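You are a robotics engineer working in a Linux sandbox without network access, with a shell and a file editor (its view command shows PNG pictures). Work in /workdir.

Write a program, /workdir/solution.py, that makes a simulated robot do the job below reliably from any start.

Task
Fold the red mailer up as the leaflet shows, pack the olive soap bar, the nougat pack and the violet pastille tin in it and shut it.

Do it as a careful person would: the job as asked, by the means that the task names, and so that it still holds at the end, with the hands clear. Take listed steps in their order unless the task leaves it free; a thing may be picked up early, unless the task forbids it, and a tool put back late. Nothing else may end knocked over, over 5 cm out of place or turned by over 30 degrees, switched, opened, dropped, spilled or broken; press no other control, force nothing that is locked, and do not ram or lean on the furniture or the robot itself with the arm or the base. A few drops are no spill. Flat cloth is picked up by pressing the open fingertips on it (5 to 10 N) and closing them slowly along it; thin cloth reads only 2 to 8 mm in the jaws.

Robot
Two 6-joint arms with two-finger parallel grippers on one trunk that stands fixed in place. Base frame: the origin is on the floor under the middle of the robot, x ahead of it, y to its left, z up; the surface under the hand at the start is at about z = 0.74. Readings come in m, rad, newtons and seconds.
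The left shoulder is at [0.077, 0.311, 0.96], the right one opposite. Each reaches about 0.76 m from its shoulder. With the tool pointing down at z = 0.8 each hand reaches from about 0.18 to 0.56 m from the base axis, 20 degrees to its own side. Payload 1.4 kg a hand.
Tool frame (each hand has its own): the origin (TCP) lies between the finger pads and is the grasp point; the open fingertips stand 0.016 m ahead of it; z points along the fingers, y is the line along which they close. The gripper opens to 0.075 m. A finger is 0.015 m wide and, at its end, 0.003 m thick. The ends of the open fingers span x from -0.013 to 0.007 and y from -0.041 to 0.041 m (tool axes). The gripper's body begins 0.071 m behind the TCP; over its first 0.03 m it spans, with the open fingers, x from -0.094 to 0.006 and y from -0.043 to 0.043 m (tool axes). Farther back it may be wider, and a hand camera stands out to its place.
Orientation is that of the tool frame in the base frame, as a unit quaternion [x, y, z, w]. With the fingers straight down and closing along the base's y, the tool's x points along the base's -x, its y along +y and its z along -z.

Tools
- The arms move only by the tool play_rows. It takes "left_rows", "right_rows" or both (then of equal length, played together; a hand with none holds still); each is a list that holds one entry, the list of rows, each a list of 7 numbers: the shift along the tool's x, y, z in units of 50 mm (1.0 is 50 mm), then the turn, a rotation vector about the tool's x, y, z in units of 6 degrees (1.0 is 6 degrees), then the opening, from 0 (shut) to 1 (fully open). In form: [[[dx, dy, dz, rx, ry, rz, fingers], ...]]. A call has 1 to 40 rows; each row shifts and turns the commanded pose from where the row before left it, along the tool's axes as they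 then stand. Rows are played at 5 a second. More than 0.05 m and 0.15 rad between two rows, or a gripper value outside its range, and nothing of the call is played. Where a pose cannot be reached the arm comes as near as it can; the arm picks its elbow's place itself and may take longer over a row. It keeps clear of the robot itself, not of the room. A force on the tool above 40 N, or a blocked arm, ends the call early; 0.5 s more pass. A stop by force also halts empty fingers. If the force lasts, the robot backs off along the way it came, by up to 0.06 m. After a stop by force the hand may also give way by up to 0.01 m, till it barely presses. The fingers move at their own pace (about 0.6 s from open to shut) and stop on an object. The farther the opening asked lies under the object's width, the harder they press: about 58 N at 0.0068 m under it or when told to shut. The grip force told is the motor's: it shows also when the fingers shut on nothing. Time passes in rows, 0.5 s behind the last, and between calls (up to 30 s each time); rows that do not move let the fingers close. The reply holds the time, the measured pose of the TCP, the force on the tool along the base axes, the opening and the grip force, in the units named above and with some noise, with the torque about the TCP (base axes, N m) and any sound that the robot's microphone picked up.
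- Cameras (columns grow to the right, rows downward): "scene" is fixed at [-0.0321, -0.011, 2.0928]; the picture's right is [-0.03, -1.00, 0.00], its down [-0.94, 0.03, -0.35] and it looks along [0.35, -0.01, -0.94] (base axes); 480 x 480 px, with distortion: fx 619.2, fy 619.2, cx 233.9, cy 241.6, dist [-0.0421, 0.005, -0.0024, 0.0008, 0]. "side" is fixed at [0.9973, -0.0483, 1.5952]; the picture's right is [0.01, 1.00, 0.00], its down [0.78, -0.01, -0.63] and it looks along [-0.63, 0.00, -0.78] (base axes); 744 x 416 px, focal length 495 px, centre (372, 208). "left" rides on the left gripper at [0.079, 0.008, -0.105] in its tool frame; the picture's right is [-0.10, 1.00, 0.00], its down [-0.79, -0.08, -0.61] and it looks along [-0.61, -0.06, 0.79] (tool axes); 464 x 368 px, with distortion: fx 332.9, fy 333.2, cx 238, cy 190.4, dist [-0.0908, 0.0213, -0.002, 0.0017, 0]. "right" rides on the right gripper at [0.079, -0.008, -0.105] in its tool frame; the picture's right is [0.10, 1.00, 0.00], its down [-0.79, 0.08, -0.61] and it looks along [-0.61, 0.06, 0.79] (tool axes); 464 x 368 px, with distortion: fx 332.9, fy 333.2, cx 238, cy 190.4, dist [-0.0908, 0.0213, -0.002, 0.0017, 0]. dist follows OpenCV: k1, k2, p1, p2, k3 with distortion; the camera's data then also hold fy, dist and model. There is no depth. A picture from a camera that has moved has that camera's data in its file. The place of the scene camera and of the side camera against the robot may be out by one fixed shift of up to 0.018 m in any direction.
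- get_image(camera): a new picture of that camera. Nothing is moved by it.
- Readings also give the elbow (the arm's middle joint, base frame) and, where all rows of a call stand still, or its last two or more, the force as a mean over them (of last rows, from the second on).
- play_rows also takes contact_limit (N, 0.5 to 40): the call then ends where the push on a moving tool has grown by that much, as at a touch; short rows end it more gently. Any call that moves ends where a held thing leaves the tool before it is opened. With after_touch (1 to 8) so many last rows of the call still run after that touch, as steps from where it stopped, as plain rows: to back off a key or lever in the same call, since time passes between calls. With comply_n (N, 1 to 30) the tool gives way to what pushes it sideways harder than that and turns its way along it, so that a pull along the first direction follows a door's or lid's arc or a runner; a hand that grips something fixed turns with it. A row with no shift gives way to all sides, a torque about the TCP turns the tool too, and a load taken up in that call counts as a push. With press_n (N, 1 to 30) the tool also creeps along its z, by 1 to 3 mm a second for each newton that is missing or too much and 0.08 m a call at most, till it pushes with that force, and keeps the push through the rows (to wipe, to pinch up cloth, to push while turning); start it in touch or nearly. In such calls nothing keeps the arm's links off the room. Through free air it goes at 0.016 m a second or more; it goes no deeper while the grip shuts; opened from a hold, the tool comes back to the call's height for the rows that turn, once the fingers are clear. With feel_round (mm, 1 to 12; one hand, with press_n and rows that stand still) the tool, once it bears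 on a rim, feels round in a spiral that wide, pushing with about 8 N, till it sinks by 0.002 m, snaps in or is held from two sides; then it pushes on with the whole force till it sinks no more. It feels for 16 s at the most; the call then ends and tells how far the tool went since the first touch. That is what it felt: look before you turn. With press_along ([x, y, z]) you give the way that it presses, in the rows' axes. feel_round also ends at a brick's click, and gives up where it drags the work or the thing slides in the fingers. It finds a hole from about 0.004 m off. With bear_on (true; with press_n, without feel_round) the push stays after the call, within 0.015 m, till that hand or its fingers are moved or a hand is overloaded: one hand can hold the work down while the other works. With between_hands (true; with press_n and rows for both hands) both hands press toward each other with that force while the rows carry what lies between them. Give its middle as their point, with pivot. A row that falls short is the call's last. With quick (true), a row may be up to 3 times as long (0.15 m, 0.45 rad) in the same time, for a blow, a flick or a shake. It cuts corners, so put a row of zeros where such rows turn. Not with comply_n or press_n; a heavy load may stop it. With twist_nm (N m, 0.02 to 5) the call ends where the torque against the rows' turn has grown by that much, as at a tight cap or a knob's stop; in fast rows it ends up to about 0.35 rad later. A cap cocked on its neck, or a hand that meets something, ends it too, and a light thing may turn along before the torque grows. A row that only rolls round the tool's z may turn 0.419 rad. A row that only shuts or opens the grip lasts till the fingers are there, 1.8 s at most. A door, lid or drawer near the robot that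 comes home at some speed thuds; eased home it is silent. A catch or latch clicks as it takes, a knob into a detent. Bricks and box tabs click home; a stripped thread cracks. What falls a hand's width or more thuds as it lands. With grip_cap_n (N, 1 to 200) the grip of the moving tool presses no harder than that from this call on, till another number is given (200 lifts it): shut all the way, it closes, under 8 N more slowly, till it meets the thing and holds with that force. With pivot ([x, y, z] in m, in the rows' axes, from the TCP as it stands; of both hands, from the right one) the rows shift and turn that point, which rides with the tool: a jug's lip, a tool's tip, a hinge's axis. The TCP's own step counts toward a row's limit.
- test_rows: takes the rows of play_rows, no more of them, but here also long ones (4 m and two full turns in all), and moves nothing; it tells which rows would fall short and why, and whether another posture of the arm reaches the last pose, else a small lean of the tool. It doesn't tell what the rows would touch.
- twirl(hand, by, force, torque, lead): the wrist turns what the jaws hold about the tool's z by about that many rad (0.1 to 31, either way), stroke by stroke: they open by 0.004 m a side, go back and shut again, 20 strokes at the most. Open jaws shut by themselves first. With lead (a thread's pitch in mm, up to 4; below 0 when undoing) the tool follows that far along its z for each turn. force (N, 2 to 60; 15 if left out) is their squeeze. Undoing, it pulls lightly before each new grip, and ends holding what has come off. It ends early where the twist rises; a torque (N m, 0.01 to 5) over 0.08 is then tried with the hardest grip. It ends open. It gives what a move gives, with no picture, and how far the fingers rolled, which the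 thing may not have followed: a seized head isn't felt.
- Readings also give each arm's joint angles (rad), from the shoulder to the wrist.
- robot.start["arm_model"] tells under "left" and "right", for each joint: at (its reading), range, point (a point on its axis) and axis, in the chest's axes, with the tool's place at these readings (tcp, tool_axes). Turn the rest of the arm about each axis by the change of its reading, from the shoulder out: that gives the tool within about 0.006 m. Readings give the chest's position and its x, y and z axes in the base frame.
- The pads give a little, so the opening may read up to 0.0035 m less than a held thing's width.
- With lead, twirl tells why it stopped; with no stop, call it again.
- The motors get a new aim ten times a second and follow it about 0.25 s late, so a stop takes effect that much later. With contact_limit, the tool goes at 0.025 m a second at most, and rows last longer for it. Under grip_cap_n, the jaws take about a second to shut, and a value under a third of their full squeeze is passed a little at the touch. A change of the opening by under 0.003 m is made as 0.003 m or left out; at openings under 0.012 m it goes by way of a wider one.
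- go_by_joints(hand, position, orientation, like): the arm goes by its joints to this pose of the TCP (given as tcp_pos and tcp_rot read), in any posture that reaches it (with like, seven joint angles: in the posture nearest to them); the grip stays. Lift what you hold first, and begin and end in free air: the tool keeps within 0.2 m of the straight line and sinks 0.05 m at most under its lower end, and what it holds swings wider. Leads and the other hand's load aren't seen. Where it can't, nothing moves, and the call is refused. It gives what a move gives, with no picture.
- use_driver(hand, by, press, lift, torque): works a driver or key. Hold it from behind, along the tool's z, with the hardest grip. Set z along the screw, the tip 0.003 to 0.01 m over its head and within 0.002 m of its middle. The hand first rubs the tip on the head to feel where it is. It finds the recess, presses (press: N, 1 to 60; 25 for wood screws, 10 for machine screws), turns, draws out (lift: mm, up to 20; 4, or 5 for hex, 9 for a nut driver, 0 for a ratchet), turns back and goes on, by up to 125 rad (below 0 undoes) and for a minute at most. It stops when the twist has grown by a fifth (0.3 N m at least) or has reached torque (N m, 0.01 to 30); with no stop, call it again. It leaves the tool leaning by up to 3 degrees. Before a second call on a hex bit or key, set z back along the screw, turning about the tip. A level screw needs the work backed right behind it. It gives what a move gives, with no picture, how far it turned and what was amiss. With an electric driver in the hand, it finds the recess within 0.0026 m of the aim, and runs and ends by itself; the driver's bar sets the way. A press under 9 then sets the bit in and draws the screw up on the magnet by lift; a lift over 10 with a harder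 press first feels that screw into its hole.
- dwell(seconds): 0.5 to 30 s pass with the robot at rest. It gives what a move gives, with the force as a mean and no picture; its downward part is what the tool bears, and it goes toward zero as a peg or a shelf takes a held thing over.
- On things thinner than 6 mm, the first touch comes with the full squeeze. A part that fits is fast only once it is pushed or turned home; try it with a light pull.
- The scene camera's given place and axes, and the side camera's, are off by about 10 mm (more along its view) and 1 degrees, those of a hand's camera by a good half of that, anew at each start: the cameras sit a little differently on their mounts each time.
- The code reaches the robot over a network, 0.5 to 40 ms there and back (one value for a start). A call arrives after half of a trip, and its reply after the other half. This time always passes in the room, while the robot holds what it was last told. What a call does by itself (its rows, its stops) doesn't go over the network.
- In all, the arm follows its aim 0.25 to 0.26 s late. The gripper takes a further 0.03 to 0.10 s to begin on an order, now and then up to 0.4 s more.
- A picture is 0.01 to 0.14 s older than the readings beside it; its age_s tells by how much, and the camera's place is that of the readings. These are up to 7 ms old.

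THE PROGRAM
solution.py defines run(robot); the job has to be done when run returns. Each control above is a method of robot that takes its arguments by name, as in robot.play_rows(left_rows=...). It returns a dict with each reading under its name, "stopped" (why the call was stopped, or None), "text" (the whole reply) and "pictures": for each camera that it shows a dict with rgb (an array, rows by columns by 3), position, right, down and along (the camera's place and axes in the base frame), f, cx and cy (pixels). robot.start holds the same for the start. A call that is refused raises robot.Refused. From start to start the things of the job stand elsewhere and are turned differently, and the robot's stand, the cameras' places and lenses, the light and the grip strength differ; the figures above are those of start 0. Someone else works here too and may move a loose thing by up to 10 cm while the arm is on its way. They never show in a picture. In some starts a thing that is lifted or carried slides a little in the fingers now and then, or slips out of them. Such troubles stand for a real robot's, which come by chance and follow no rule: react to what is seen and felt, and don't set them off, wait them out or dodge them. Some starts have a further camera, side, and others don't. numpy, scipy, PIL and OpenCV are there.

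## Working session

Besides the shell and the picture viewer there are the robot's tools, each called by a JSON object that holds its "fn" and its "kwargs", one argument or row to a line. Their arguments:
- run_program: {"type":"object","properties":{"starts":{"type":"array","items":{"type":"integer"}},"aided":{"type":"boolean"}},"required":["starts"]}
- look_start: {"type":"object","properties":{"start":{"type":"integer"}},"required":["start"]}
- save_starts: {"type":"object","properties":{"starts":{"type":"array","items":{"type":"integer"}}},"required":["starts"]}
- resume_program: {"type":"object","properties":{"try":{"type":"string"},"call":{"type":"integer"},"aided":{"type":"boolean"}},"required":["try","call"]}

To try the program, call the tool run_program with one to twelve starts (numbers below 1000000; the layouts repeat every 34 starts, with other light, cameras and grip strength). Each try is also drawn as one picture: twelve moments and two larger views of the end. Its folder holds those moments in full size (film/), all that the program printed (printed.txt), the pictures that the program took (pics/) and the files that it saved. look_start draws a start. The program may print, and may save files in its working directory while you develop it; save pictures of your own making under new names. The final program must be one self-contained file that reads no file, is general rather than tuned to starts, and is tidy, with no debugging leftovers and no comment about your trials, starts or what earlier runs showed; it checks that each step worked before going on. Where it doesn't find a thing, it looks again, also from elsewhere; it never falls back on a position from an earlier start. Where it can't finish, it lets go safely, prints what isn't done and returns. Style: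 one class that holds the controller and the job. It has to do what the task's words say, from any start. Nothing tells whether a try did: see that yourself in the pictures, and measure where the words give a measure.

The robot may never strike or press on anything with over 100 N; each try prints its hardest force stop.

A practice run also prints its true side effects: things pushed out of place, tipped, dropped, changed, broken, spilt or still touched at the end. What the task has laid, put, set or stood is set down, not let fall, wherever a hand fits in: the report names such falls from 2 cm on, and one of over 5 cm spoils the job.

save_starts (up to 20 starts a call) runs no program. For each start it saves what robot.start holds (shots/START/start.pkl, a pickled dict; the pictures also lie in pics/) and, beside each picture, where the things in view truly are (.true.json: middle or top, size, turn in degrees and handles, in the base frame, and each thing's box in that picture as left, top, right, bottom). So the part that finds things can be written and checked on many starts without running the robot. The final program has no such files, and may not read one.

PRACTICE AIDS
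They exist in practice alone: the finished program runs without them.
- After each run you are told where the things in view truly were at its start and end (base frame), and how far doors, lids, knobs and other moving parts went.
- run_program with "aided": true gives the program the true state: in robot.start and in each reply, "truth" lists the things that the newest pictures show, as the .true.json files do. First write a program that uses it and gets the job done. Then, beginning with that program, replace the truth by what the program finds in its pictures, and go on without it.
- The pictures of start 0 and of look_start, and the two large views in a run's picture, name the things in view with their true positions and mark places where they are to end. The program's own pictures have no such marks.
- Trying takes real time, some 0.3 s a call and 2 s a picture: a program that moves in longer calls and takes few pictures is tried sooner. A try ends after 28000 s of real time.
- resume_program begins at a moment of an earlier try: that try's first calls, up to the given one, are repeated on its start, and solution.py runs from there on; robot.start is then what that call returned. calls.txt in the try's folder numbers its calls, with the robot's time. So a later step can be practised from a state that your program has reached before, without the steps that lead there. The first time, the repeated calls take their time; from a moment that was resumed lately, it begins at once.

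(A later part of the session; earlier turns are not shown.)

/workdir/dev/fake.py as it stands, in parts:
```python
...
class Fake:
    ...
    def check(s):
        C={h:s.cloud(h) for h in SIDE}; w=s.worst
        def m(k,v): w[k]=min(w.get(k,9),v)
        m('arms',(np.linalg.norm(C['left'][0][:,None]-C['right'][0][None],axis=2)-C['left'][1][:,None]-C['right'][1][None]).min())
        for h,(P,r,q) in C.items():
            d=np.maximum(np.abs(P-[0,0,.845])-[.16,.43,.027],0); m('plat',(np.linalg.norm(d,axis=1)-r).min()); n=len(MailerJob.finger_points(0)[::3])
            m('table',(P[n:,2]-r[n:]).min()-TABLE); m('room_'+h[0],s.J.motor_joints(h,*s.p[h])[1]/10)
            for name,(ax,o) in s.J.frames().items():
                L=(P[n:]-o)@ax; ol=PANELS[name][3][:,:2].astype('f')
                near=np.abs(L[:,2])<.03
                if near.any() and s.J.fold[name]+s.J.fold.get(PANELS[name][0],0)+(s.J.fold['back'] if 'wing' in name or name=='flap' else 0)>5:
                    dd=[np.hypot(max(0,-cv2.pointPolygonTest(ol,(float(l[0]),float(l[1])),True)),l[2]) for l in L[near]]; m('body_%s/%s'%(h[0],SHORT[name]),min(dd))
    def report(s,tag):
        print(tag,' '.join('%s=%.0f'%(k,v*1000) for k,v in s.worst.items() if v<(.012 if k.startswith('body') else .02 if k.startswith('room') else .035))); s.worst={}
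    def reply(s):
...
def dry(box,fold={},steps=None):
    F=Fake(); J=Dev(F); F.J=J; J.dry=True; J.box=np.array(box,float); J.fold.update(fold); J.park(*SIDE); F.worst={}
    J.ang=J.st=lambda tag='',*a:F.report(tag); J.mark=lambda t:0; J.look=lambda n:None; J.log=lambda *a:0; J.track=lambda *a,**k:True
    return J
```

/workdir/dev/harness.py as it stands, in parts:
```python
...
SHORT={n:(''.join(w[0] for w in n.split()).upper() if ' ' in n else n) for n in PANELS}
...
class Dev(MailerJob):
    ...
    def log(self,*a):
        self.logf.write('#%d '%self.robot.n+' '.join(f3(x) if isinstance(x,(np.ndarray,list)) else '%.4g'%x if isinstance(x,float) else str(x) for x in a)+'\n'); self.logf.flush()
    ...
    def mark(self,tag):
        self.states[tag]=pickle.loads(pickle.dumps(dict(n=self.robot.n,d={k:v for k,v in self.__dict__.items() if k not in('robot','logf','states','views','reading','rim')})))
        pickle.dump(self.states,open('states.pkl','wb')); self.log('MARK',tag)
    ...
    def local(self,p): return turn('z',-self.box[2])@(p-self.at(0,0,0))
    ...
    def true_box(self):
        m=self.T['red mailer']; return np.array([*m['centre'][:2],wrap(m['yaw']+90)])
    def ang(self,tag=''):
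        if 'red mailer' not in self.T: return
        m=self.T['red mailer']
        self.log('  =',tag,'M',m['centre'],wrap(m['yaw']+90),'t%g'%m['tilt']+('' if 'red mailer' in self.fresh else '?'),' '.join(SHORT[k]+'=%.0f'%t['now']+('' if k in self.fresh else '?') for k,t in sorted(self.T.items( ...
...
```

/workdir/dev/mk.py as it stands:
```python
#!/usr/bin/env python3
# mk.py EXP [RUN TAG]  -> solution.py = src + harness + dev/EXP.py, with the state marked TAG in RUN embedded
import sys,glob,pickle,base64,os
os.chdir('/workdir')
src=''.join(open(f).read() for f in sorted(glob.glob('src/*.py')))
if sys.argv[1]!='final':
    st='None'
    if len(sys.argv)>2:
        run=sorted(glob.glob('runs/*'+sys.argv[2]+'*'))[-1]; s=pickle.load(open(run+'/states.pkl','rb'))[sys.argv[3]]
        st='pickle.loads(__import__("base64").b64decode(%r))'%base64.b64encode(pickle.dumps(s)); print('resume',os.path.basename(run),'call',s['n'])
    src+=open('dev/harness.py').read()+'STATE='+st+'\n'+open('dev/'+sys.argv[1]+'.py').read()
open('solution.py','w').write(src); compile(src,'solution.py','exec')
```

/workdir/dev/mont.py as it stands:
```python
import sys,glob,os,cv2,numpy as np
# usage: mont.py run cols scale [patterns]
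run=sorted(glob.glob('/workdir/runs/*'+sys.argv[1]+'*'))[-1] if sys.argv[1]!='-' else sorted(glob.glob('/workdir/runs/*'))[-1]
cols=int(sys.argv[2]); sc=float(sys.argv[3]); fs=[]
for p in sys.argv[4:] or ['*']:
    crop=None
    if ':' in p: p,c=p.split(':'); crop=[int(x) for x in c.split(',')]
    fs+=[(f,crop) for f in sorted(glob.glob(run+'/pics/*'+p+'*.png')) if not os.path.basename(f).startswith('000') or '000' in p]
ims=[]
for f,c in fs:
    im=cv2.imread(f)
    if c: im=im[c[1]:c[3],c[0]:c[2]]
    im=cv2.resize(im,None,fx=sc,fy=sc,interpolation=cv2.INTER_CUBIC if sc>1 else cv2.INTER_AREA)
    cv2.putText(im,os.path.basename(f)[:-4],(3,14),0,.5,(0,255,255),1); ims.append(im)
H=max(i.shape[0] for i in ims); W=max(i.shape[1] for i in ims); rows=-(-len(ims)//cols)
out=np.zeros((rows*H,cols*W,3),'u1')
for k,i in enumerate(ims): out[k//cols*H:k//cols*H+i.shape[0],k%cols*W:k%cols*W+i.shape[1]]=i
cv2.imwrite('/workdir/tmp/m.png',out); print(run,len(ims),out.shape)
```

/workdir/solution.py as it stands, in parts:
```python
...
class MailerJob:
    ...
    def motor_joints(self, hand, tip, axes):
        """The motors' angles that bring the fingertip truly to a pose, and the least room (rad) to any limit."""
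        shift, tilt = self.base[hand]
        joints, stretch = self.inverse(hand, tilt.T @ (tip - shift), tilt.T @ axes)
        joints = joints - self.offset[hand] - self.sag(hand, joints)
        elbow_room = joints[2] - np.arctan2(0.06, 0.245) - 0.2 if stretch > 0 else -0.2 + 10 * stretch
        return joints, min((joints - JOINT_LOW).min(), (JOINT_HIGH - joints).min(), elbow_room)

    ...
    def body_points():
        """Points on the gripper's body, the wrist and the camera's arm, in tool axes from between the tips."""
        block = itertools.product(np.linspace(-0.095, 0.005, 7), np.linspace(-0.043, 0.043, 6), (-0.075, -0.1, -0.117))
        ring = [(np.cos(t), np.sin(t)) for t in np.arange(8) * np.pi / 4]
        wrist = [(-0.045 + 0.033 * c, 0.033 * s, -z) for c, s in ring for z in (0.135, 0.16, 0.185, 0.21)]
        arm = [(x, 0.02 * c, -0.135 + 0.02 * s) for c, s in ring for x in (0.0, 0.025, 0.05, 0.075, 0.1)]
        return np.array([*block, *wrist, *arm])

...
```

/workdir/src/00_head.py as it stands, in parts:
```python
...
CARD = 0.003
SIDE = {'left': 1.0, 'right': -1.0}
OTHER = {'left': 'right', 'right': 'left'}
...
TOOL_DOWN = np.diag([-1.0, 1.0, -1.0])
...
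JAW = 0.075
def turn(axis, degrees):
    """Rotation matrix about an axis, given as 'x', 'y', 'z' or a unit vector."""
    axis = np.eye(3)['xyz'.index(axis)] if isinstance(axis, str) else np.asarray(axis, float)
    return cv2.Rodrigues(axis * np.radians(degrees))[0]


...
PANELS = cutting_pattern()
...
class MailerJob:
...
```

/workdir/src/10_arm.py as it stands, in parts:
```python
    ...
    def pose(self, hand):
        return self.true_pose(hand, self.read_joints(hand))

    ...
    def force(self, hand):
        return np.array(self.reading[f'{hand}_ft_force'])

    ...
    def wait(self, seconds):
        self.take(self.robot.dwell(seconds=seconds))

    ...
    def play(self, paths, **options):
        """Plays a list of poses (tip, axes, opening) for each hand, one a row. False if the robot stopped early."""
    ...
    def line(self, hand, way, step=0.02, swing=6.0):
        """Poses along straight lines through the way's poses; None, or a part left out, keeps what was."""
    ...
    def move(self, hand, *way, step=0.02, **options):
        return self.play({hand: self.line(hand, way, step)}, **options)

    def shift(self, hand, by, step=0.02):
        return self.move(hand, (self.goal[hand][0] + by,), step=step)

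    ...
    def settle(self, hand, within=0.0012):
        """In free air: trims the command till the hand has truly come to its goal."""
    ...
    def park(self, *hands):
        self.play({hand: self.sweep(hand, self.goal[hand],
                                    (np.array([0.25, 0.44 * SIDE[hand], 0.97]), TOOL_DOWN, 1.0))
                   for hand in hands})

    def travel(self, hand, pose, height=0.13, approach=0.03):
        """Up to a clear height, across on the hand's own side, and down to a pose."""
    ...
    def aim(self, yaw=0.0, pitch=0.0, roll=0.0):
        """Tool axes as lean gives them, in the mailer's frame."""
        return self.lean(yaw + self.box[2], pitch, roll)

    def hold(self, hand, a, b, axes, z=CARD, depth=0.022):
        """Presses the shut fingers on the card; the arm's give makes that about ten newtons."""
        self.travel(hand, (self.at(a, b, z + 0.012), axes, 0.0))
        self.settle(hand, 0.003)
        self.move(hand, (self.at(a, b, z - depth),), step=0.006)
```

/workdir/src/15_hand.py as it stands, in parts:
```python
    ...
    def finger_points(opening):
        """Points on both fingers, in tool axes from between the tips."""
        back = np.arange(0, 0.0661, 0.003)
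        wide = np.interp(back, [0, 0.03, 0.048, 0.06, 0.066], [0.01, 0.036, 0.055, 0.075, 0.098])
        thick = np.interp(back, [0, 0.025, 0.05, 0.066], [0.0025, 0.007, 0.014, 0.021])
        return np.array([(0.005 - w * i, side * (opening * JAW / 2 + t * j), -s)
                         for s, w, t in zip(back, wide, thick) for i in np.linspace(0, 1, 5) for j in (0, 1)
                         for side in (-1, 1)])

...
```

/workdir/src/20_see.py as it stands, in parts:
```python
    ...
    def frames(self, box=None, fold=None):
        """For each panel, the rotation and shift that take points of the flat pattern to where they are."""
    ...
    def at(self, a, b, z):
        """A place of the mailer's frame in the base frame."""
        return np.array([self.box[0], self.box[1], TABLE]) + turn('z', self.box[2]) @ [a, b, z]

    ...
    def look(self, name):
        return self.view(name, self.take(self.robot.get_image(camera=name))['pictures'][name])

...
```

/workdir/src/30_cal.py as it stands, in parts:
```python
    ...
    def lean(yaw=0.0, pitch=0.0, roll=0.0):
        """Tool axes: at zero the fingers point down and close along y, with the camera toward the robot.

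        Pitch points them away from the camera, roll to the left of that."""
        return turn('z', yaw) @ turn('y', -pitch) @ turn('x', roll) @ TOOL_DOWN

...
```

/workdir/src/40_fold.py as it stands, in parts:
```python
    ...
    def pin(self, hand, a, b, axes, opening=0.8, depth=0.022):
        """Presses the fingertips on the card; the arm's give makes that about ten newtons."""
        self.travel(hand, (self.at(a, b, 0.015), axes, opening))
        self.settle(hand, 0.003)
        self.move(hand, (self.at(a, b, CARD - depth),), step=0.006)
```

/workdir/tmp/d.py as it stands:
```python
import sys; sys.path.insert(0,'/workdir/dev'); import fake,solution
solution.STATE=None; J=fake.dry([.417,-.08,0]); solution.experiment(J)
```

```bash
cd /workdir
python3 - <<'E'
s=open('src/30_cal.py').read()
s=s.replace("turn('z', yaw) @ turn('y', -pitch) @ turn('x', roll) @ TOOL_DOWN","turn('z', yaw) @ turn('x', roll) @ turn('y', -pitch) @ TOOL_DOWN")
s=s.replace("Pitch points them away from the camera, roll to the left of that.","Roll tips the pads so that the fingers point to the left; pitch points them away from the camera.")
open('src/30_cal.py','w').write(s)
E
cat > dev/x5.py <<'E'
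def sync(J):
    if not hasattr(J,'dry'): J.box=J.true_box()
WA=.008
def trick(J,h,o,panels,edge,inward,yaw,sg,push=.016,counter=.01,g=.45,z=.024,yo=22,p1=38,keep=False):
    u=turn('z',J.box[2])@[*inward,0]; e=np.array([*edge,0]); iw=np.array([*inward,0])
    def P(k,z,dy,pitch,roll):
        R=J.aim(yaw+sg*dy,pitch,sg*roll); A=R@[-WA,-g*JAW/2*np.sign(R[:,1]@u),0]
        return (J.at(*(e+k*iw)[:2],z)-A,R,g)
    def st(t):
        if hasattr(J,'dry'): return J.st(t)
        t0,R=J.pose(h); p=J.local(t0+R@[-WA,-g*JAW/2*np.sign(R[:,1]@u),0])-e; m=J.T['red mailer']
        J.log(t,'A %.1f %.1f'%(p@iw*1000,p[2]*1000),'F %.1f %.1f'%(J.force(h)@u,J.force(h)[2]),'M %.0f'%((np.array(m['centre'])-J.at(0,0,0))@u*1000),' '.join(SHORT[k]+'=%.1f'%J.T[k]['now'] for k in panels if k in J.fresh))
    def go(a,b,n): J.play({h:[P(*x) for x in np.linspace(a,b,n+1)[1:]]})
    L=(yo,-6,15)
    J.travel(h,P(-.005,.010,*L),height=.05); J.settle(h)
    J.move(h,P(-.005,-.008,*L),P(-.005,-.002,*L),step=.004); st(' down')
    t,Ro,w=J.goal[o]
    J.play({h:J.line(h,[P(push,-.001,*L)],step=(push+.005)/6),o:[(t,Ro,w)]*2+J.line(o,[(t-u*counter,)],step=counter/4+1e-5)}); st(' push')
    go((push,-.001,*L),(push,z,*L),2); st(' up')
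    go((push,z,*L),(push,z-.002,yo,p1,15),6); st(' pitch')
    go((push,z-.002,yo,p1,15),(push,z-.002,-5,p1,40),5); st(' roll')
    go((push,z-.002,-5,p1,40),(push-.008,z+.02,-5,p1,40),4); st(' up2'); J.wait(2); st(' wait'); J.look(h)
    if keep: return
    J.play({h:J.line(h,[P(push/2,.02,-5,p1,40),P(-.02,.02,-5,p1,40)],step=.006),o:J.line(o,[(t,)],step=.004)}); sync(J)
def experiment(J):
    J.look('scene'); o='right'; h='left'
    for p in (20,0,-15,-30):
        J.travel(h,(J.at(-.06,.26,.015),J.aim(-90,p,0),0),height=.04); J.move(h,(J.at(-.06,.26,-.01),),step=.005); J.st('p%d'%p,h)
    J.pin(o,0.09,-.0,J.aim(90,30,6),0.,depth=.027); J.st('hold',o)
    for kw in [{},dict(push=.022,counter=.016),dict(yo=12),dict(yo=32,p1=30)]:
        J.log('front',kw); trick(J,h,o,['front','back','lid'],(-.1172,.025),(1,0),-90,1,**kw)
E
python3 dev/mk.py x5 015_start6 cal;  python3 tmp/d.py | grep -v '^ *$' | head -16
```

```text
resume 015_start6 call 31
p20 room_l=20 room_r=20
p0 room_r=20
p-15 room_r=20
p-30 table=11 room_r=20
hold table=11 room_r=20
 down arms=16 table=31
 push arms=25 table=31
 up arms=13 table=31
 pitch table=31
 roll table=31
 up2 table=31
 wait 
 down arms=21 plat=7 table=31
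 push arms=23 table=31
 up arms=10 table=31
 pitch table=31
```

```bash
cd /workdir; python3 - <<'E'
s=open('dev/fake.py').read()
s=s.replace("""        m('arms',(np.linalg.norm(C['left'][0][:,None]-C['right'][0][None],axis=2)-C['left'][1][:,None]-C['right'][1][None]).min())
""","""        D=np.linalg.norm(C['left'][0][:,None]-C['right'][0][None],axis=2)-C['left'][1][:,None]-C['right'][1][None]
        if D.min()<w.get('arms',9):
            n=len(MailerJob.finger_points(0)[::3]); nm=lambda i:'finger' if i<n else 'body' if i<n+126 else 'wrist' if i<n+158 else 'cam' if i<n+198 else 'arm'
            i,j=np.unravel_index(D.argmin(),D.shape); s.pair=nm(i)+'/'+nm(j)
        m('arms',D.min())
""").replace("else .035))); s.worst={}","else .035) and (k!='table' or v<.015)),s.pair if s.worst.get('arms',9)<.035 else ''); s.worst={}").replace("J.park(*SIDE); F.worst={}","J.park(*SIDE); F.worst={}").replace(".02 if k.startswith('room')",".015 if k.startswith('room')")
open('dev/fake.py','w').write(s)
E
python3 tmp/d.py | grep = | head -16
```

```text
p-30 table=11 
hold table=11 
 down arms=16 arm/arm
 push arms=25 arm/arm
 up arms=13 arm/arm
 down arms=21 plat=7 arm/arm
 push arms=23 arm/arm
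 up arms=10 arm/arm
 down arms=26 plat=7 arm/arm
 push arms=34 arm/arm
 up arms=24 arm/arm
 down arms=9 plat=7 arm/arm
 push arms=18 arm/arm
 up arms=5 arm/arm
 pitch arms=28 arm/arm
```

```bash
cd /workdir; sed -i 's/L=(yo,-6,15)/L=(yo,-2,15)/; s/J.pin(o,0.09,-.0,J.aim(90,30,6)/J.pin(o,0.09,-.0,J.aim(90,37,6)/; s/(-.1172,.025)/(-.1172,.035)/; s/P(-.02,.02,-5,p1,40)/P(-.02,.02,-5,p1,20)/; s/(20,0,-15,-30)/(20,0,-12,-24)/' dev/x5.py; python3 dev/mk.py x5 015_start6 cal; python3 tmp/d.py | grep = | head -16
```

```text
resume 015_start6 call 31
hold table=13 
 down table=13 
 push table=13 
 up table=13 
 pitch table=13 
 roll table=13 
 up2 table=13 
 down plat=33 table=13 
 push table=13 
 up table=13 
 pitch table=13 
 roll table=13 
 up2 table=13 
 down plat=33 table=13 
 push table=13 
 up table=13 
```

{"fn": "resume_program", "kwargs": {
  "try": "015_start6",
  "call": 31,
  "aided": true
}}

```text
start 6: the program ran to its end; ended at 157 s after 56 calls; force stops 0; side effects: gift mailer back is still touched; picture: runs/023_start6/film.png
truly, at the start (base frame, m): red mailer middle [0.417, -0.08, 0.741], turned -90.0 degrees; olive soap bar middle [0.566, 0.16, 0.748], turned -23.0 degrees; red mailer inside top [0.421, -0.08, 0.743], turned -90.0 degrees; nougat pack middle [0.536, -0.344, 0.748], turned -64.0 degrees; violet pastille tin middle [0.382, 0.238, 0.748], turned -32.0 degrees; red mailer right front ear middle [0.333, -0.194, 0.741], turned to -0.0 degrees (shut 90.0, open 0.0); red mailer front wall middle [0.332, -0.08, 0.741], turned to 0.0 degrees (shut 90.0, open 0.0); red mailer left front ear middle [0.333, 0.034, 0.741], turned to -0.0 degrees (shut 90.0, open 0.0); red mailer right outer wall middle [0.417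, -0.205, 0.741], turned to -0.0 degrees (shut 90.0, open 0.0); red mailer right wall top middle [0.417, -0.24, 0.741], turned to 0.0 degrees (shut 90.0, open 0.0); red mailer left wall top middle [0.417, 0.08, 0.741], turned to 0.0 degrees (shut 90.0, open 0.0); red mailer left inner wall middle [0.417, 0.114, 0.741], turned to 0.0 degrees (shut 90.0, open 0.0); red mailer left outer wall middle [0.417, 0.045, 0.741], turned to -0.0 degrees (shut 90.0, open 0.0); red mailer right inner wall middle [0.417, -0.274, 0.741], turned to 0.0 degrees (shut 90.0, open 0.0); red mailer right back ear middle [0.501, -0.194, 0.741], turned to 0.0 degrees (shut 90.0, open 0.0); red mailer back wall middle [0.503, -0.08, 0.741], turned to -0.0 degrees (shut 90.0, open 0.0)
truly, at the end (base frame, m): red mailer middle [0.427, -0.07, 0.742], turned -94.0 degrees; olive soap bar middle [0.566, 0.16, 0.748], turned -23.0 degrees; red mailer inside top [0.431, -0.07, 0.743], turned -94.0 degrees; nougat pack middle [0.536, -0.344, 0.748], turned -64.0 degrees; violet pastille tin middle [0.382, 0.238, 0.748], turned -32.0 degrees; red mailer back wall middle [0.512, -0.075, 0.741], turned to -0.0 degrees (shut 90.0, open 0.0); red mailer front wall middle [0.342, -0.065, 0.742], turned to 1.1 degrees (shut 90.0, open 0.0); red mailer lid middle [0.596, -0.08, 0.742], turned to 0.2 degrees (shut 90.0, open 0.0); red mailer left front ear middle [0.35, 0.049, 0.742], turned to -0.0 degrees (shut 90.0, open 0.0); red mailer right back ear middle [0.504, -0.189, 0.742], turned to 0.0 degrees (shut 90.0, open 0.0); red mailer right lid wing middle [0.59, -0.185, 0.742], turned to 0.0 degrees (shut 90.0, open 0.0); red mailer left back ear middle [0.518, 0.038, 0.742], turned to 0.0 degrees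 (shut 90.0, open 0.0); red mailer left lid wing middle [0.603, 0.025, 0.742], turned to 0.0 degrees (shut 90.0, open 0.0); red mailer right outer wall middle [0.419, -0.195, 0.742], turned to 0.0 degrees (shut 90.0, open 0.0); red mailer left outer wall middle [0.434, 0.055, 0.742], turned to 0.0 degrees (shut 90.0, open 0.0); red mailer tuck flap middle [0.676, -0.085, 0.742], turned to -0.0 degrees (shut 90.0, open 0.0)
truly, parts that move: red mailer right front ear turns from 90 (shut) to 0 (open) degrees: -0 at the start, -0 to -0 on the way, 0 at the end; red mailer front wall turns from 90 (shut) to 0 (open) degrees: 0 at the start, 0 to 3.1 on the way, 1.1 at the end; red mailer left front ear turns from 90 (shut) to 0 (open) degrees: -0 at the start, -0 to -0 on the way, -0 at the end; red mailer right outer wall turns from 90 (shut) to 0 (open) degrees: -0 at the start, -0 to 0.1 on the way, 0 at the end; red mailer right wall top turns from 90 (shut) to 0 (open) degrees: 0 at the start, 0 to 0 on the way, 0 at the end; red mailer left wall top turns from 90 (shut) to 0 (open) degrees: 0 at the start, 0 to 0 on the way, -0 at the end; red mailer left inner wall turns from 90 (shut) to 0 (open) degrees: 0 at the start, 0 to 0 on the way, -0 at the end; red mailer left outer wall turns from 90 (shut) to 0 (open) degrees: -0 at the start, -0 to 0.1 on the way, 0 at the end
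```

```bash
cd /workdir; dev/lg;  python3 dev/mont.py - 2 1 left
```

```text
== runs/023_start6
#34 p20 l at [-58.6 260.4 1.8] err [1.4 .4 11.8] F [-.2 1.3 13.8] w 0
#36 p0 l at [-60.7 259.5 0] err [-.7 -.5 10] F [-2.3 .7 8.8] w 0
#38 p-12 l at [-59.8 259.5 2] err [.2 -.5 12] F [-1.5 2 8] w 0
#40 p-24 l at [-60.7 259.1 4.1] err [-.7 -.9 14.1] F [-1.8 1.1 6.8] w 0
#42 hold r at [92.3 .8 6.7] err [2.3 .8 30.7] F [-4.3 -4.4 10.2] w 0
#42 front {}
#47 down A -4.2 2.3 F .8 -1.1 M 2 front=-.0 back=-.0 lid=0.0
#48 push A 4.0 1.4 F -2.7 -.6 M 4 front=-.0 back=0.0 lid=0.0
#49 up A 7.1 17.6 F -1.3 -1.5 M 5 front=1.0 back=0.0 lid=0.1
#50 pitch A 13.9 19.5 F 2.4 .1 M 5 front=1.0 back=0.0 lid=0.1
#51 roll A 15.9 22.8 F -1.1 2.5 M 5 front=1.0 back=0.0 lid=0.1
#52 up2 A 8.2 41.4 F 1.6 -1.8 M 5 front=1.0 back=0.0 lid=0.1
#53 wait A 8.2 41.4 F 1.1 -1.6 M 5 front=1.0 back=0.0 lid=0.1
#55 front {'push': .022, 'counter': .016}
#57 down A -4.4 1.4 F .2 1.9 M 0 front=1.0 back=-.0 lid=0.1
#58 push A 3.4 1.2 F -4.0 1.8 M 2 front=0.8 back=0.0 lid=0.0
#59 up A 4.9 14.4 F -1.9 -2.6 M 3 front=0.9 back=3.8 lid=0.1
#60 pitch A 7.5 11.0 F .9 -2.1 M 4 front=2.7 back=1.6 lid=0.1
#61 roll A 5.9 9.9 F -3.1 -.4 M 5 front=2.1 back=1.8 lid=0.1
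#62 up2 A 6.9 33.2 F -.2 1.0 M 5 front=2.9 back=9.0 lid=0.2
#63 wait A 6.9 33.2 F .5 -1.2 M 5 front=2.9 back=9.0 lid=0.2
#65 front {'yo': 12}
#69 down A -5.1 1.7 F 1.1 1.2 M 0 front=1.2 back=-.0 lid=0.2
#70 push A .6 1.3 F -4.6 2.2 M 0 front=0.7 back=-.0 lid=0.2
#71 up A 2.7 16.6 F -1.2 -1.8 M 1 front=1.1 back=4.5 lid=0.2
#72 pitch A 3.4 11.7 F -.1 -1.7 M 1 front=2.3 back=2.0 lid=0.2
#73 roll A 2.1 10.7 F -1.6 1.6 M 1 front=2.1 back=1.8 lid=0.2
#74 up2 A 1.5 34.3 F -.2 -2.7 M 2 front=2.9 back=9.2 lid=0.2
#75 wait A 1.5 34.3 F -.5 -2.8 M 2 front=2.9 back=9.2 lid=0.2
#77 front {'yo': 32, 'p1': 30}
#79 down A -7.0 1.5 F -1.0 1.2 M 0 front=1.2 back=-.0 lid=0.2
#80 push A .8 1.8 F -1.5 .9 M 0 front=1.1 back=-.0 lid=0.2
#81 up A 1.7 16.3 F -1.7 -2.8 M 1 front=1.1 back=4.5 lid=0.2
#82 pitch A 3.0 15.0 F .3 -3.6 M 1 front=1.3 back=4.0 lid=0.2
#83 roll A 2.2 13.0 F -1.6 2.2 M 1 front=1.3 back=3.5 lid=0.2
#84 up2 A .6 36.5 F .3 -4.4 M 1 front=3.1 back=9.7 lid=0.2
#85 wait A .6 36.6 F 1.0 -2.3 M 1 front=3.1 back=9.5 lid=0.2
/workdir/runs/023_start6 4 (736, 928, 3)
```

```bash
cd /workdir; python3 dev/mont.py - 4 2.2 left:130,110,330,300
```

```text
/workdir/runs/023_start6 4 (418, 1760, 3)
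```

View /workdir/tmp/m.png

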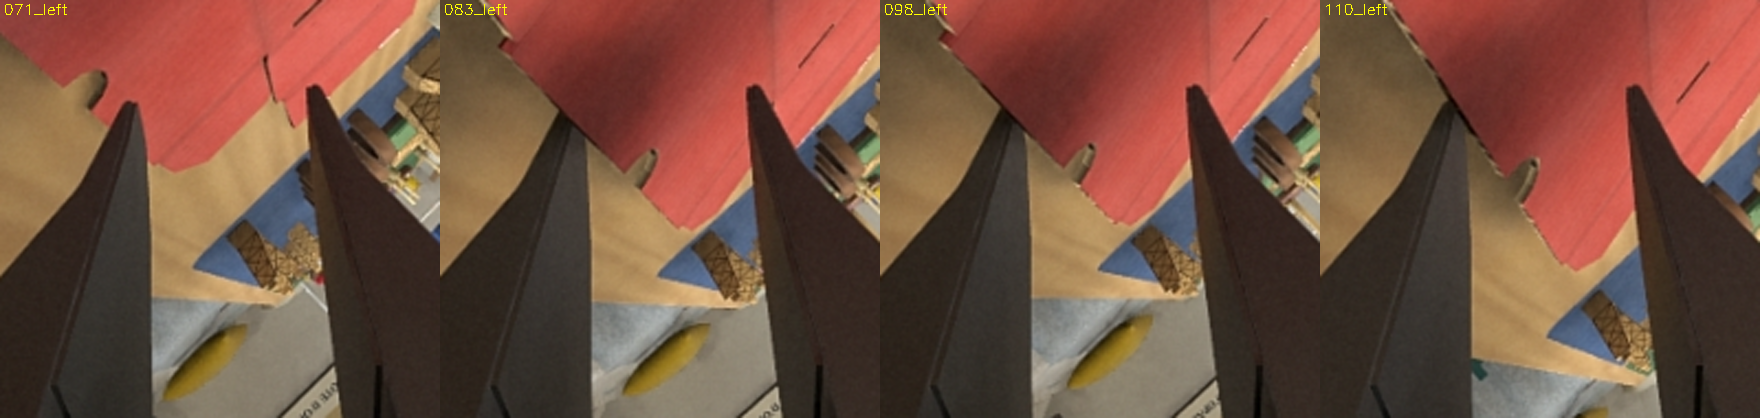

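```bash
cd /workdir; cat > src/40_fold.py <<'E'

    # ------------------------------------------------------------------ strokes

    def crease(self, panel, angle):
        """A panel's rotation and shift, as frames gives them, were it folded to this angle.

        For the floor that is its tilt about the back crease."""
        if panel == 'floor':
            axes, origin = self.frames()['floor']
            hinge, bend = np.array([PANELS['back'][2], 0, 0]), turn('y', angle)
            return axes @ bend, origin + axes @ (hinge - bend @ hinge)
        return self.frames(fold={**self.fold, panel: angle})[panel]

    @staticmethod
    def between(keys, steps):
        """Values from key to key, no step in any column larger than the one given for it."""
        keys = np.array(keys, float)
        values = [keys[0]] if len(keys) == 1 else []
        for key, following in zip(keys, keys[1:]):
            count = int(np.ceil((np.abs(following - key) / steps).max() - 1e-6))
            values += list(np.linspace(key, following, max(count, 1) + 1)[1:])
        return values

    def stroke(self, panel, edge, *keys):
        """Poses in which the pad of the outer finger takes a panel round by a point (a, b) of its edge.

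        Each key gives: the panel's angle, how far the fingertip reaches past the edge, how far the command lies
        beyond the edge toward the crease, the jaws' opening, and the tool's yaw, pitch and roll."""
        inward = -PANELS['front' if panel == 'floor' else panel][1]
        path = []
        for angle, bite, preload, opening, yaw, pitch, roll in self.between(keys, [4, 0.005, 0.005, 0.15, 7, 7, 7]):
            frame, origin = self.crease(panel, angle)
            axes = self.aim(yaw, pitch, roll)
            reach = bite * self.aim(yaw, 0, roll)[:, 2]
            reach -= (angle > 30) * max(0.0, reach @ frame[:, 2] + CARD / 2) * frame[:, 2]
            finger = origin + frame @ ([*edge, 0] + preload * inward) + reach
            across = axes[:, 1] * np.sign(axes[:, 1] @ frame @ (inward + [0, 0, 1]))
            path.append((finger + opening * JAW / 2 * across, axes, opening))
        return path

    def shove(self, panel, *keys):
        """Poses in which the shut fingers push a panel round from outside.

        Each key gives: the panel's angle, the spot (a, b) of the pattern that the tips are at, and the tool's yaw,
        pitch and roll."""
        family = [panel]
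        for name, (parent, *_) in PANELS.items():
            if parent in family and abs(self.fold[name]) < 15:
                family.append(name)
        outlines = [PANELS[name][3][:, :2].astype('f') for name in family]
        path = []
        for angle, a, b, *lean in self.between(keys, [4, 0.012, 0.012, 7, 7, 7]):
            frame, origin = self.crease(panel, angle)
            axes = self.aim(*lean)
            points = self.finger_points(0.0) @ axes.T @ frame + [a, b, 0]
            points = points[np.argsort(-points[:, 2])]
            depth = next((point[2] for point in points if any(
                cv2.pointPolygonTest(outline, point[:2].tolist(), True) > -0.001 for outline in outlines)), 0.0)
            path.append((origin + frame @ [a, b, -depth - CARD / 2], axes, 0.0))
        return path

    def pin(self, hand, a, b, axes, opening=0.0, depth=0.026):
        """Presses the fingertips on the card; the arm's give makes that about twelve newtons."""
        self.travel(hand, (self.at(a, b, 0.018), axes, opening))
        self.settle(hand, 0.003)
        self.move(hand, (self.at(a, b, CARD - depth),), step=0.008)

    def get_under(self, hand, panel, edge, yaw):
        """Gets a finger under the edge of a flat panel while the other hand pins the blank.

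        Friction lifts the edge a little on one corner of the pad; then the pad turns its other corner under it.
        Gives the last key of that stroke."""
        holder, s = OTHER[hand], SIDE[hand] * (1 if yaw else -1)
        inward = turn('z', self.box[2]) @ -PANELS['front' if panel == 'floor' else panel][1]
        reach = np.abs(PANELS['front' if panel == 'floor' else panel][1][:2] @ edge) - (
            -PANELS['back'][2] if panel == 'floor' else PANELS[panel][2])
        raised = np.degrees(0.024 / reach)
        corner = (0.55, yaw + 18 * s, -2, 12 * s)
        self.travel(hand, self.stroke(panel, edge, (0, -0.009, -0.006, *corner))[0], height=0.05)
        self.settle(hand)
        self.play({hand: self.stroke(panel, edge, (0, -0.009, -0.006, *corner), (0, 0.016, -0.011, *corner),
                                     (0, 0.008, -0.009, *corner))})
        self.st(' down', hand)
        push = self.stroke(panel, edge, (0, 0.008, -0.009, *corner), (0, 0.005, 0.004, *corner),
                           (0, 0.004, 0.017, *corner))
        pinned = self.goal[holder]
        self.play({hand: push, holder: [pinned] * 2 + self.line(holder, [(pinned[0] - 0.015 * inward,)], 0.004)})
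        self.st(' push', hand)
        last = (raised, 0.008, 0.018, 0.45, yaw - 4 * s, 38, 40 * s)
        self.play({hand: self.stroke(panel, edge, (raised / 2, 0.002, 0.017, *corner))
                   + self.stroke(panel, edge, (raised, 0.002, 0.017, *corner))
                   + self.stroke(panel, edge, (raised, 0.002, 0.017, *corner),
                                 (raised, 0.008, 0.017, *corner[:2], 38, 15 * s), last)})
        return last
E
python3 - <<'E'
s=open('src/15_hand.py').read()
s=s.replace("[0.01, 0.036, 0.055, 0.075, 0.098]","[0.015, 0.036, 0.055, 0.075, 0.098]")
open('src/15_hand.py','w').write(s)
s=open('src/10_arm.py').read()
s=s[:s.index("    def hold(self")].rstrip()+"\n"
open('src/10_arm.py','w').write(s)
E
cat > dev/x6.py <<'E'
def sync(J):
    if not hasattr(J,'dry'): J.box=J.true_box()
def experiment(J):
    J.look('scene'); o='right'; h='left'
    J.pin(o,0.092,-.0,J.aim(90,35,8)); J.st('hold',o); pinned=J.goal[o]
    E=(-.1172,.035)
    k=J.get_under(h,'floor',E,-90); J.st('under',h); J.ang(); J.look(h)
    K=[k,(20,.009,.012,.45,-90,38,42),(35,.020,.004,.4,-90,32,42),(45,.028,0,.25,-90,30,45),(45,.028,0,0,-90,30,45),(80,.028,0,0,-90,30,10)]
    for i in range(len(K)-1):
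        p=J.stroke('floor',E,*K[i:i+2])
        J.play({h:p,**({o:J.line(o,[pinned],.004)} if i==1 else {})}); J.st('k%d'%(i+1),h); J.ang()
    J.wait(8); J.ang(); J.look('side'); J.look(h); J.mark('inv')
    J.move(o,(J.at(.11,-.05,.08),),(J.at(.11,-.2,.16),)); J.ang('holder off')
    tip,R,_=J.goal[h]; f,og=J.crease('floor',80); rel=f.T@(tip-og)+[.054,0,0]; Rr=f.T@R; path=[]
    for t,w in J.between([(80,80),(0,65)],[4,4]):
        f,og=J.crease('floor',t); W=turn('z',J.box[2])@turn('y',w); path.append((og+f@[-.054,0,0]+W@rel,W@Rr,0))
    J.play({h:path}); J.st('laid',h); J.ang(); J.look('side'); J.fold['back']=48; J.fold['front']=65; J.mark('laid'); sync(J)
    J.pin(o,0.035,-.0,J.aim(90,35,6)); J.st('hold',o)
    K=[(65,.028,0,0,-90,30,25),(65,.028,0,.3,-90,30,25),(90,.02,0,.3,-90,25,30),(140,.015,0,.3,-90,20,35)]
    J.play({h:J.stroke('front',E,*K)}); J.st('over',h); J.ang(); J.wait(8); J.ang(); J.look('side')
    J.play({h:J.stroke('front',E,K[-1],(80,.015,0,.5,-90,20,30))}); J.shift(h,[0,0,.05]); J.ang('released'); J.mark('front')
E
python3 dev/mk.py x6 015_start6 cal; python3 tmp/d.py | grep -v '^ *$' | head -30
```

```text
resume 015_start6 call 31
hold  
 down  
 push  
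under  
k1  
k2  
k3  
k4  
k5  
holder off room_r=-36 
laid room_r=-36 
hold room_r=-36 body_r/back=2 body_r/lid=8 
over arms=24 body_r/back=2 body_r/lid=8 finger/body
released arms=27 body_r/back=2 body_r/lid=8 finger/body
```

```bash
cd /workdir; python3 - <<'E'
s=open('dev/x6.py').read()
s=s.replace("J.move(o,(J.at(.11,-.05,.08),),(J.at(.11,-.2,.16),))","J.move(o,(J.at(.11,-.05,.08),),(J.at(.12,-.18,.16),J.aim(90,10,-10)))")
s=s.replace("J.pin(o,0.035,-.0,J.aim(90,35,6))","J.pin(o,0.03,-.01,J.aim(90,27,2))").replace("(90,.02,0,.3,-90,25,30),(140,.015,0,.3,-90,20,35)","(90,.02,0,.25,-90,30,32),(140,.015,0,.2,-90,30,42)")
open('dev/x6.py','w').write(s)
E
python3 dev/mk.py x6 015_start6 cal; python3 tmp/d.py | grep = | head -30
```

```text
resume 015_start6 call 31
hold body_r/back=11 
over arms=15 body_l/front=3 body_r/back=11 finger/body
released arms=15 body_l/front=9 body_r/back=11 finger/body
```

{"fn": "resume_program", "kwargs": {
  "try": "015_start6",
  "call": 31,
  "aided": true
}}

```text
start 6: the program ran to its end; ended at 125 s after 28 calls; force stops 0; side effects: gift mailer is still touched; picture: runs/024_start6/film.png
truly, at the start (base frame, m): red mailer middle [0.417, -0.08, 0.741], turned -90.0 degrees; olive soap bar middle [0.566, 0.16, 0.748], turned -23.0 degrees; red mailer inside top [0.421, -0.08, 0.743], turned -90.0 degrees; nougat pack middle [0.536, -0.344, 0.748], turned -64.0 degrees; violet pastille tin middle [0.382, 0.238, 0.748], turned -32.0 degrees; red mailer right front ear middle [0.333, -0.194, 0.741], turned to -0.0 degrees (shut 90.0, open 0.0); red mailer front wall middle [0.332, -0.08, 0.741], turned to 0.0 degrees (shut 90.0, open 0.0); red mailer left front ear middle [0.333, 0.034,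 0.741], turned to -0.0 degrees (shut 90.0, open 0.0); red mailer right outer wall middle [0.417, -0.205, 0.741], turned to -0.0 degrees (shut 90.0, open 0.0); red mailer right wall top middle [0.417, -0.24, 0.741], turned to 0.0 degrees (shut 90.0, open 0.0); red mailer left wall top middle [0.417, 0.08, 0.741], turned to 0.0 degrees (shut 90.0, open 0.0); red mailer left inner wall middle [0.417, 0.114, 0.741], turned to 0.0 degrees (shut 90.0, open 0.0); red mailer left outer wall middle [0.417, 0.045, 0.741], turned to -0.0 degrees (shut 90.0, open 0.0); red mailer right inner wall middle [0.417, -0.274, 0.741], turned to 0.0 degrees (shut 90.0, open 0.0); red mailer right back ear middle [0.501, -0.194, 0.741], turned to 0.0 degrees (shut 90.0, open 0.0); red mailer back wall middle [0.503, -0.08, 0.741], turned to -0.0 degrees (shut 90.0, open 0.0)
truly, at the end (base frame, m): red mailer middle [0.482, -0.072, 0.741], turned -92.0 degrees; olive soap bar middle [0.57, 0.161, 0.748], turned -20.0 degrees; red mailer inside top [0.486, -0.072, 0.743], turned -92.0 degrees; nougat pack middle [0.536, -0.344, 0.748], turned -64.0 degrees; violet pastille tin middle [0.382, 0.238, 0.748], turned -32.0 degrees; red mailer back wall middle [0.563, -0.074, 0.758], turned to 31.1 degrees (shut 90.0, open 0.0); red mailer front wall middle [0.402, -0.07, 0.758], turned to 31.5 degrees (shut 90.0, open 0.0); red mailer right outer wall middle [0.479, -0.197, 0.742], turned to 0.0 degrees (shut 90.0, open 0.0); red mailer right back ear middle [0.559, -0.188, 0.757], turned to 0.0 degrees (shut 90.0, open 0.0); red mailer left front ear middle [0.405, 0.044, 0.757], turned to -0.2 degrees (shut 90.0, open 0.0); red mailer right front ear middle [0.4, -0.184, 0.757], turned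 to -0.0 degrees (shut 90.0, open 0.0); red mailer left outer wall middle [0.485, 0.053, 0.742], turned to 0.0 degrees (shut 90.0, open 0.0); red mailer left back ear middle [0.565, 0.04, 0.758], turned to 1.3 degrees (shut 90.0, open 0.0); red mailer lid middle [0.635, -0.076, 0.801], turned to -0.2 degrees (shut 90.0, open 0.0); red mailer right wall top middle [0.478, -0.232, 0.742], turned to -0.0 degrees (shut 90.0, open 0.0); red mailer right lid wing middle [0.632, -0.181, 0.801], turned to 0.1 degrees (shut 90.0, open 0.0)
truly, parts that move: red mailer right front ear turns from 90 (shut) to 0 (open) degrees: -0 at the start, -0 to -0 on the way, -0 at the end; red mailer front wall turns from 90 (shut) to 0 (open) degrees: 0 at the start, 0 to 58.6 on the way, 31.5 at the end; red mailer left front ear turns from 90 (shut) to 0 (open) degrees: -0 at the start, -0.2 to -0 on the way, -0.2 at the end; red mailer right outer wall turns from 90 (shut) to 0 (open) degrees: -0 at the start, -0 to 0.6 on the way, 0 at the end; red mailer right wall top turns from 90 (shut) to 0 (open) degrees: 0 at the start, 0 to 0 on the way, -0 at the end; red mailer left wall top turns from 90 (shut) to 0 (open) degrees: 0 at the start, 0 to 0 on the way, 0 at the end; red mailer left inner wall turns from 90 (shut) to 0 (open) degrees: 0 at the start, 0 to 0 on the way, -0 at the end; red mailer left outer wall turns from 90 (shut) to 0 (open) degrees: -0 at the start, -0 to 2.4 on the way, 0 at the end
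```

```bash
cd /workdir; dev/lg;  python3 dev/mont.py - 3 1 side:150,20,614,388 left
```

```text
== runs/024_start6
#34 hold r at [92.4 2.2 6] err [.4 2.2 29] F [-2.1 -.7 8.5] w 0
#35 STOP None ['left hand out of reach, approached as far as the arm can: row 19 (row 19: the arm would meet the other arm; short by .02 m and .0 rad)']
#36 down l at [-105.8 44 5.4] err [-.4 2.3 7.4] F [-3.2 6.5 1.8] w 41
#37 push l at [-98.1 45.7 5.2] err [-17.9 4.2 3.3] F [-5 3.7 1.3] w 41.3
#38 under l at [-93.6 39.5 15.5] err [-14 5.7 -12.1] F [-3.6 2.1 1.9] w 32.8
#38 = M [.422 -.077 .743] -1 t2 back=2
#40 k1 l at [-89.9 41.2 44] err [-12.8 6.2 -16.5] F [-.6 -.6 -2.7] w 32.8
#40 = M [.424 -.076 .751] -1 t10 back=10 front=3
#41 k2 l at [-73.2 44.6 72.9] err [-14.7 9.6 -19.7] F [-3.1 2.1 -1.9] w 30
#41 = M [.43 -.073 .764] -3 t20 back=16 front=6 lid=4
#42 k3 l at [-53 39.6 93.1] err [-11.3 4.6 -15.3] F [-2.1 -4.2 -2.7] w 18.5
#42 = M [.436 -.073 .774] -3 t31 back=27 front=6 lid=4
#43 k4 l at [-50.4 38.1 97] err [-2.1 3.1 -4.7] F [.2 -1.4 .4] w 2.5
#43 = M [.438 -.073 .776] -3 t34 back=30 front=12 lid=4
#44 k5 l at [22.2 36.9 143.6] err [-5.4 1.9 1.3] F [-7.9 3.6 -1.2] w 2.5
#44 = M [.464 -.074 .793] -2 t69 back=69 front=10 LO=1
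#45 = M [.464 -.074 .793] -2 t70 back=69 front=10 LO=1
#47 MARK inv
#48 = holder off M [.468 -.074 .795] -1 t69 back=68 front=9 LO=1
#49 laid l at [-59.8 30.4 44.6] err [10.4 -4.6 11.8] F [-.1 .1 3.7] w 2.5
#49 = M [.434 -.076 .747] 0 t3 back=33 front=59 LBE=1 LO=2
#50 MARK laid
#54 hold r at [31 -7 6.4] err [1 3 29.4] F [-4 -3.1 11] w 0
#55 over l at [-25.9 34.4 28.9] err [-14.1 -.6 -9.7] F [-2.6 .5 .8] w 14.3
#55 = M [.482 -.072 .742] -1 t0 back=31 front=45 LBE=1
#56 = M [.482 -.072 .741] -1 t0 back=31 front=46 LBE=1
#59 = released M [.482 -.072 .741] -2 t0 back=31 front=32 LBE=1
#59 MARK front
/workdir/runs/024_start6 5 (736, 1392, 3)
```

View /workdir/tmp/m.png

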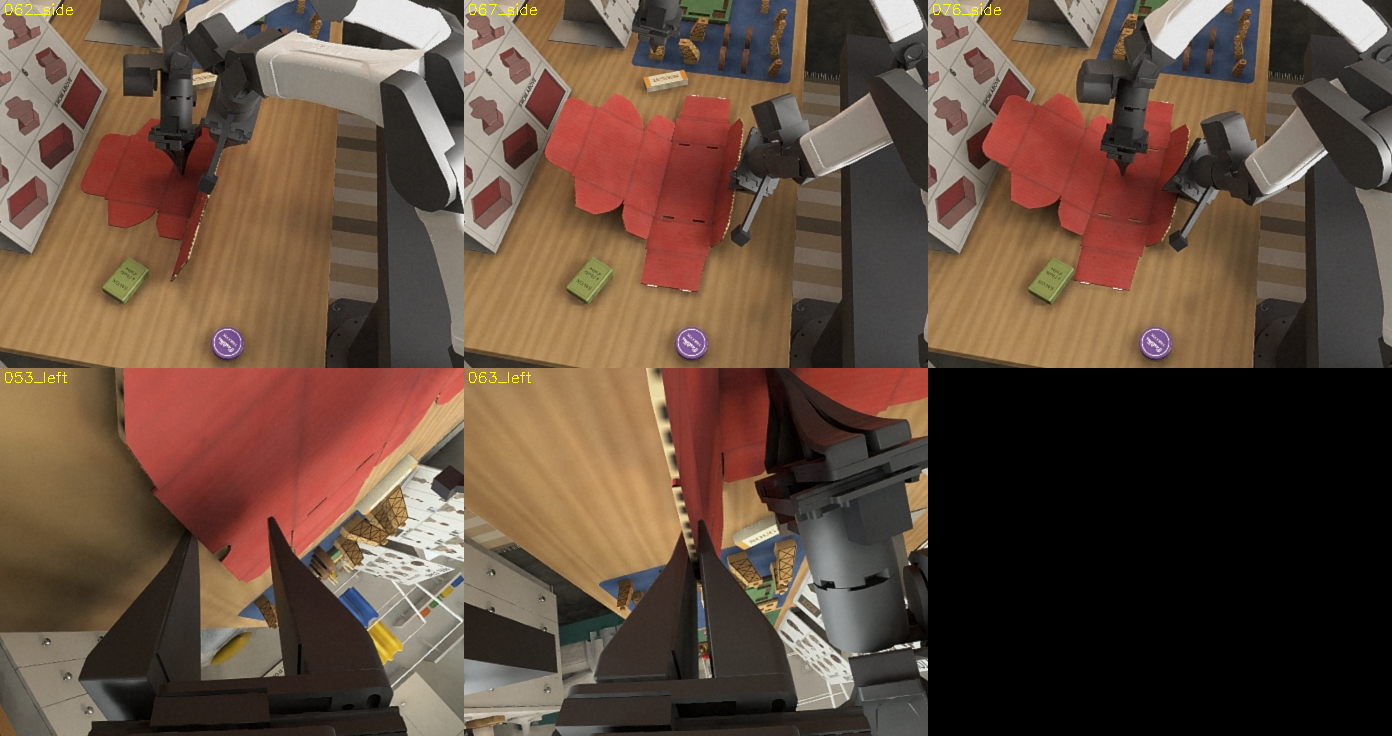

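```bash
cd /workdir
cat > tmp/reach.py <<'E'
import sys; sys.path.insert(0,'/workdir/dev'); import fake,solution,numpy as np
from solution import *
solution.STATE=None; J=fake.dry([.417,-.08,0])
def score(h,pose):
    j,m=J.motor_joints(h,*pose[:2]); P=MailerJob.body_points()@pose[1].T+pose[0]
    d=np.linalg.norm(np.maximum(np.abs(P-[0,0,.845])-[.16,.43,.027],0),axis=1).min()
    return min(m,(d-.015)*5)
E=(-.1172,.035)
def poses(phi,top):
    L={}
    L['corner']=('left',J.stroke('floor',E,(0,0,-.01,.55,-72,-2,12))[0])
    L['under']=('left',J.stroke('floor',E,(5,.008,0,.45,-94,38,40))[0])
    L['inv']=('left',J.stroke('floor',E,(82,.028,0,0,-90,phi,8))[0])
    L['over']=('left',J.stroke('front',E,(top,.028,0,0,-90,phi,90-top))[0])
    L['pin']=('right',(J.at(.092,0,-.02),J.aim(90,35,8)))
    L['lid0']=('left',J.shove('back',(25,.18,.11,0,0,-68))[0])
    L['lid1']=('left',J.shove('back',(90,.18,.08,0,0,-60))[0])
    L['lid2']=('left',J.shove('back',(142,.17,.06,0,0,-40))[0])
    L['pin2']=('right',(J.at(0.02,-.19,-.02),J.aim(0,0,0)))
    return L
for phi in (42,):
  for hd in (0,10,20,30,40):
    print('phi',phi,'heading',hd)
    for x in (.32,.35,.38,.41,.44):
        row=[]
        for y in (.1,.05,0,-.05,-.1,-.15):
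            J.box=np.array([x,y,hd]); sc={k:score(*v) for k,v in poses(phi,145).items()}; k=min(sc,key=sc.get)
            row.append('%6s%5.2f'%(k,sc[k]) if sc[k]<.08 else '     ok    ')
        print(x,*row)
E
python3 tmp/reach.py
```

```text
phi 42 heading 0
0.32  under-0.80 corner-0.07 corner-0.07 corner-0.07 corner-0.07 corner-0.07
0.35   lid0-0.31  under-0.07  under-0.07  under-0.07  under-0.07  under-0.07
0.38   lid0-0.59   lid0-0.39   lid0-0.22  under-0.07   over-0.20   over-0.38
0.41   lid0-0.88   lid0-0.68   lid0-0.52   lid0-0.41   over-0.50   over-0.67
0.44   lid0-1.16   lid0-0.98   lid0-0.82   lid0-0.72   over-0.79   over-0.95
phi 42 heading 10
0.32  under-0.13 corner-0.07 corner-0.07 corner-0.07 corner-0.07 corner-0.07
0.35  under-0.09 corner-0.07 corner-0.07 corner-0.07 corner-0.07 corner-0.07
0.38    pin-0.38  under-0.07  under-0.07  under-0.07  under-0.07  under-0.07
0.41    pin-0.63    pin-0.38  under-0.06  under-0.06  under-0.06 corner-0.30
0.44    pin-0.89    pin-0.65    pin-0.45    pin-0.29   over-0.27 corner-0.42
phi 42 heading 20
0.32 corner-0.07 corner-0.07 corner-0.07 corner-0.07 corner-0.07 corner-0.26
0.35    pin-0.40 corner-0.07 corner-0.07 corner-0.07 corner-0.07 corner-0.34
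0.38    pin-0.64    pin-0.37  under-0.07  under-0.07  under-0.07 corner-0.44
0.41    pin-0.89    pin-0.64    pin-0.41    pin-0.22  under-0.07 corner-0.55
0.44    pin-1.15    pin-0.90    pin-0.69    pin-0.51    pin-0.37 corner-0.67
phi 42 heading 30
0.32    pin-0.42 corner-0.07 corner-0.07 corner-0.07 corner-0.07 corner-0.49
0.35    pin-0.65    pin-0.35 corner-0.07 corner-0.07 corner-0.07 corner-0.58
0.38    pin-0.89    pin-0.61    pin-0.36  under-0.07 corner-0.22 corner-0.68
0.41    pin-1.14    pin-0.86    pin-0.62    pin-0.42 corner-0.34 corner-0.79
0.44    pin-1.39    pin-1.12    pin-0.89    pin-0.70    pin-0.54 corner-0.92
phi 42 heading 40
0.32    pin-0.65    pin-0.32 corner-0.07 corner-0.07 corner-0.23 corner-0.71
0.35    pin-0.88    pin-0.57    pin-0.28 corner-0.07 corner-0.33 corner-0.80
0.38    pin-1.11    pin-0.81    pin-0.54    pin-0.30 corner-0.45 corner-0.91
0.41    pin-1.35    pin-1.06    pin-0.80    pin-0.57 corner-0.58 corner-1.03
0.44    pin-1.59    pin-1.32    pin-1.07    pin-0.85 corner-0.72 corner-1.16
```

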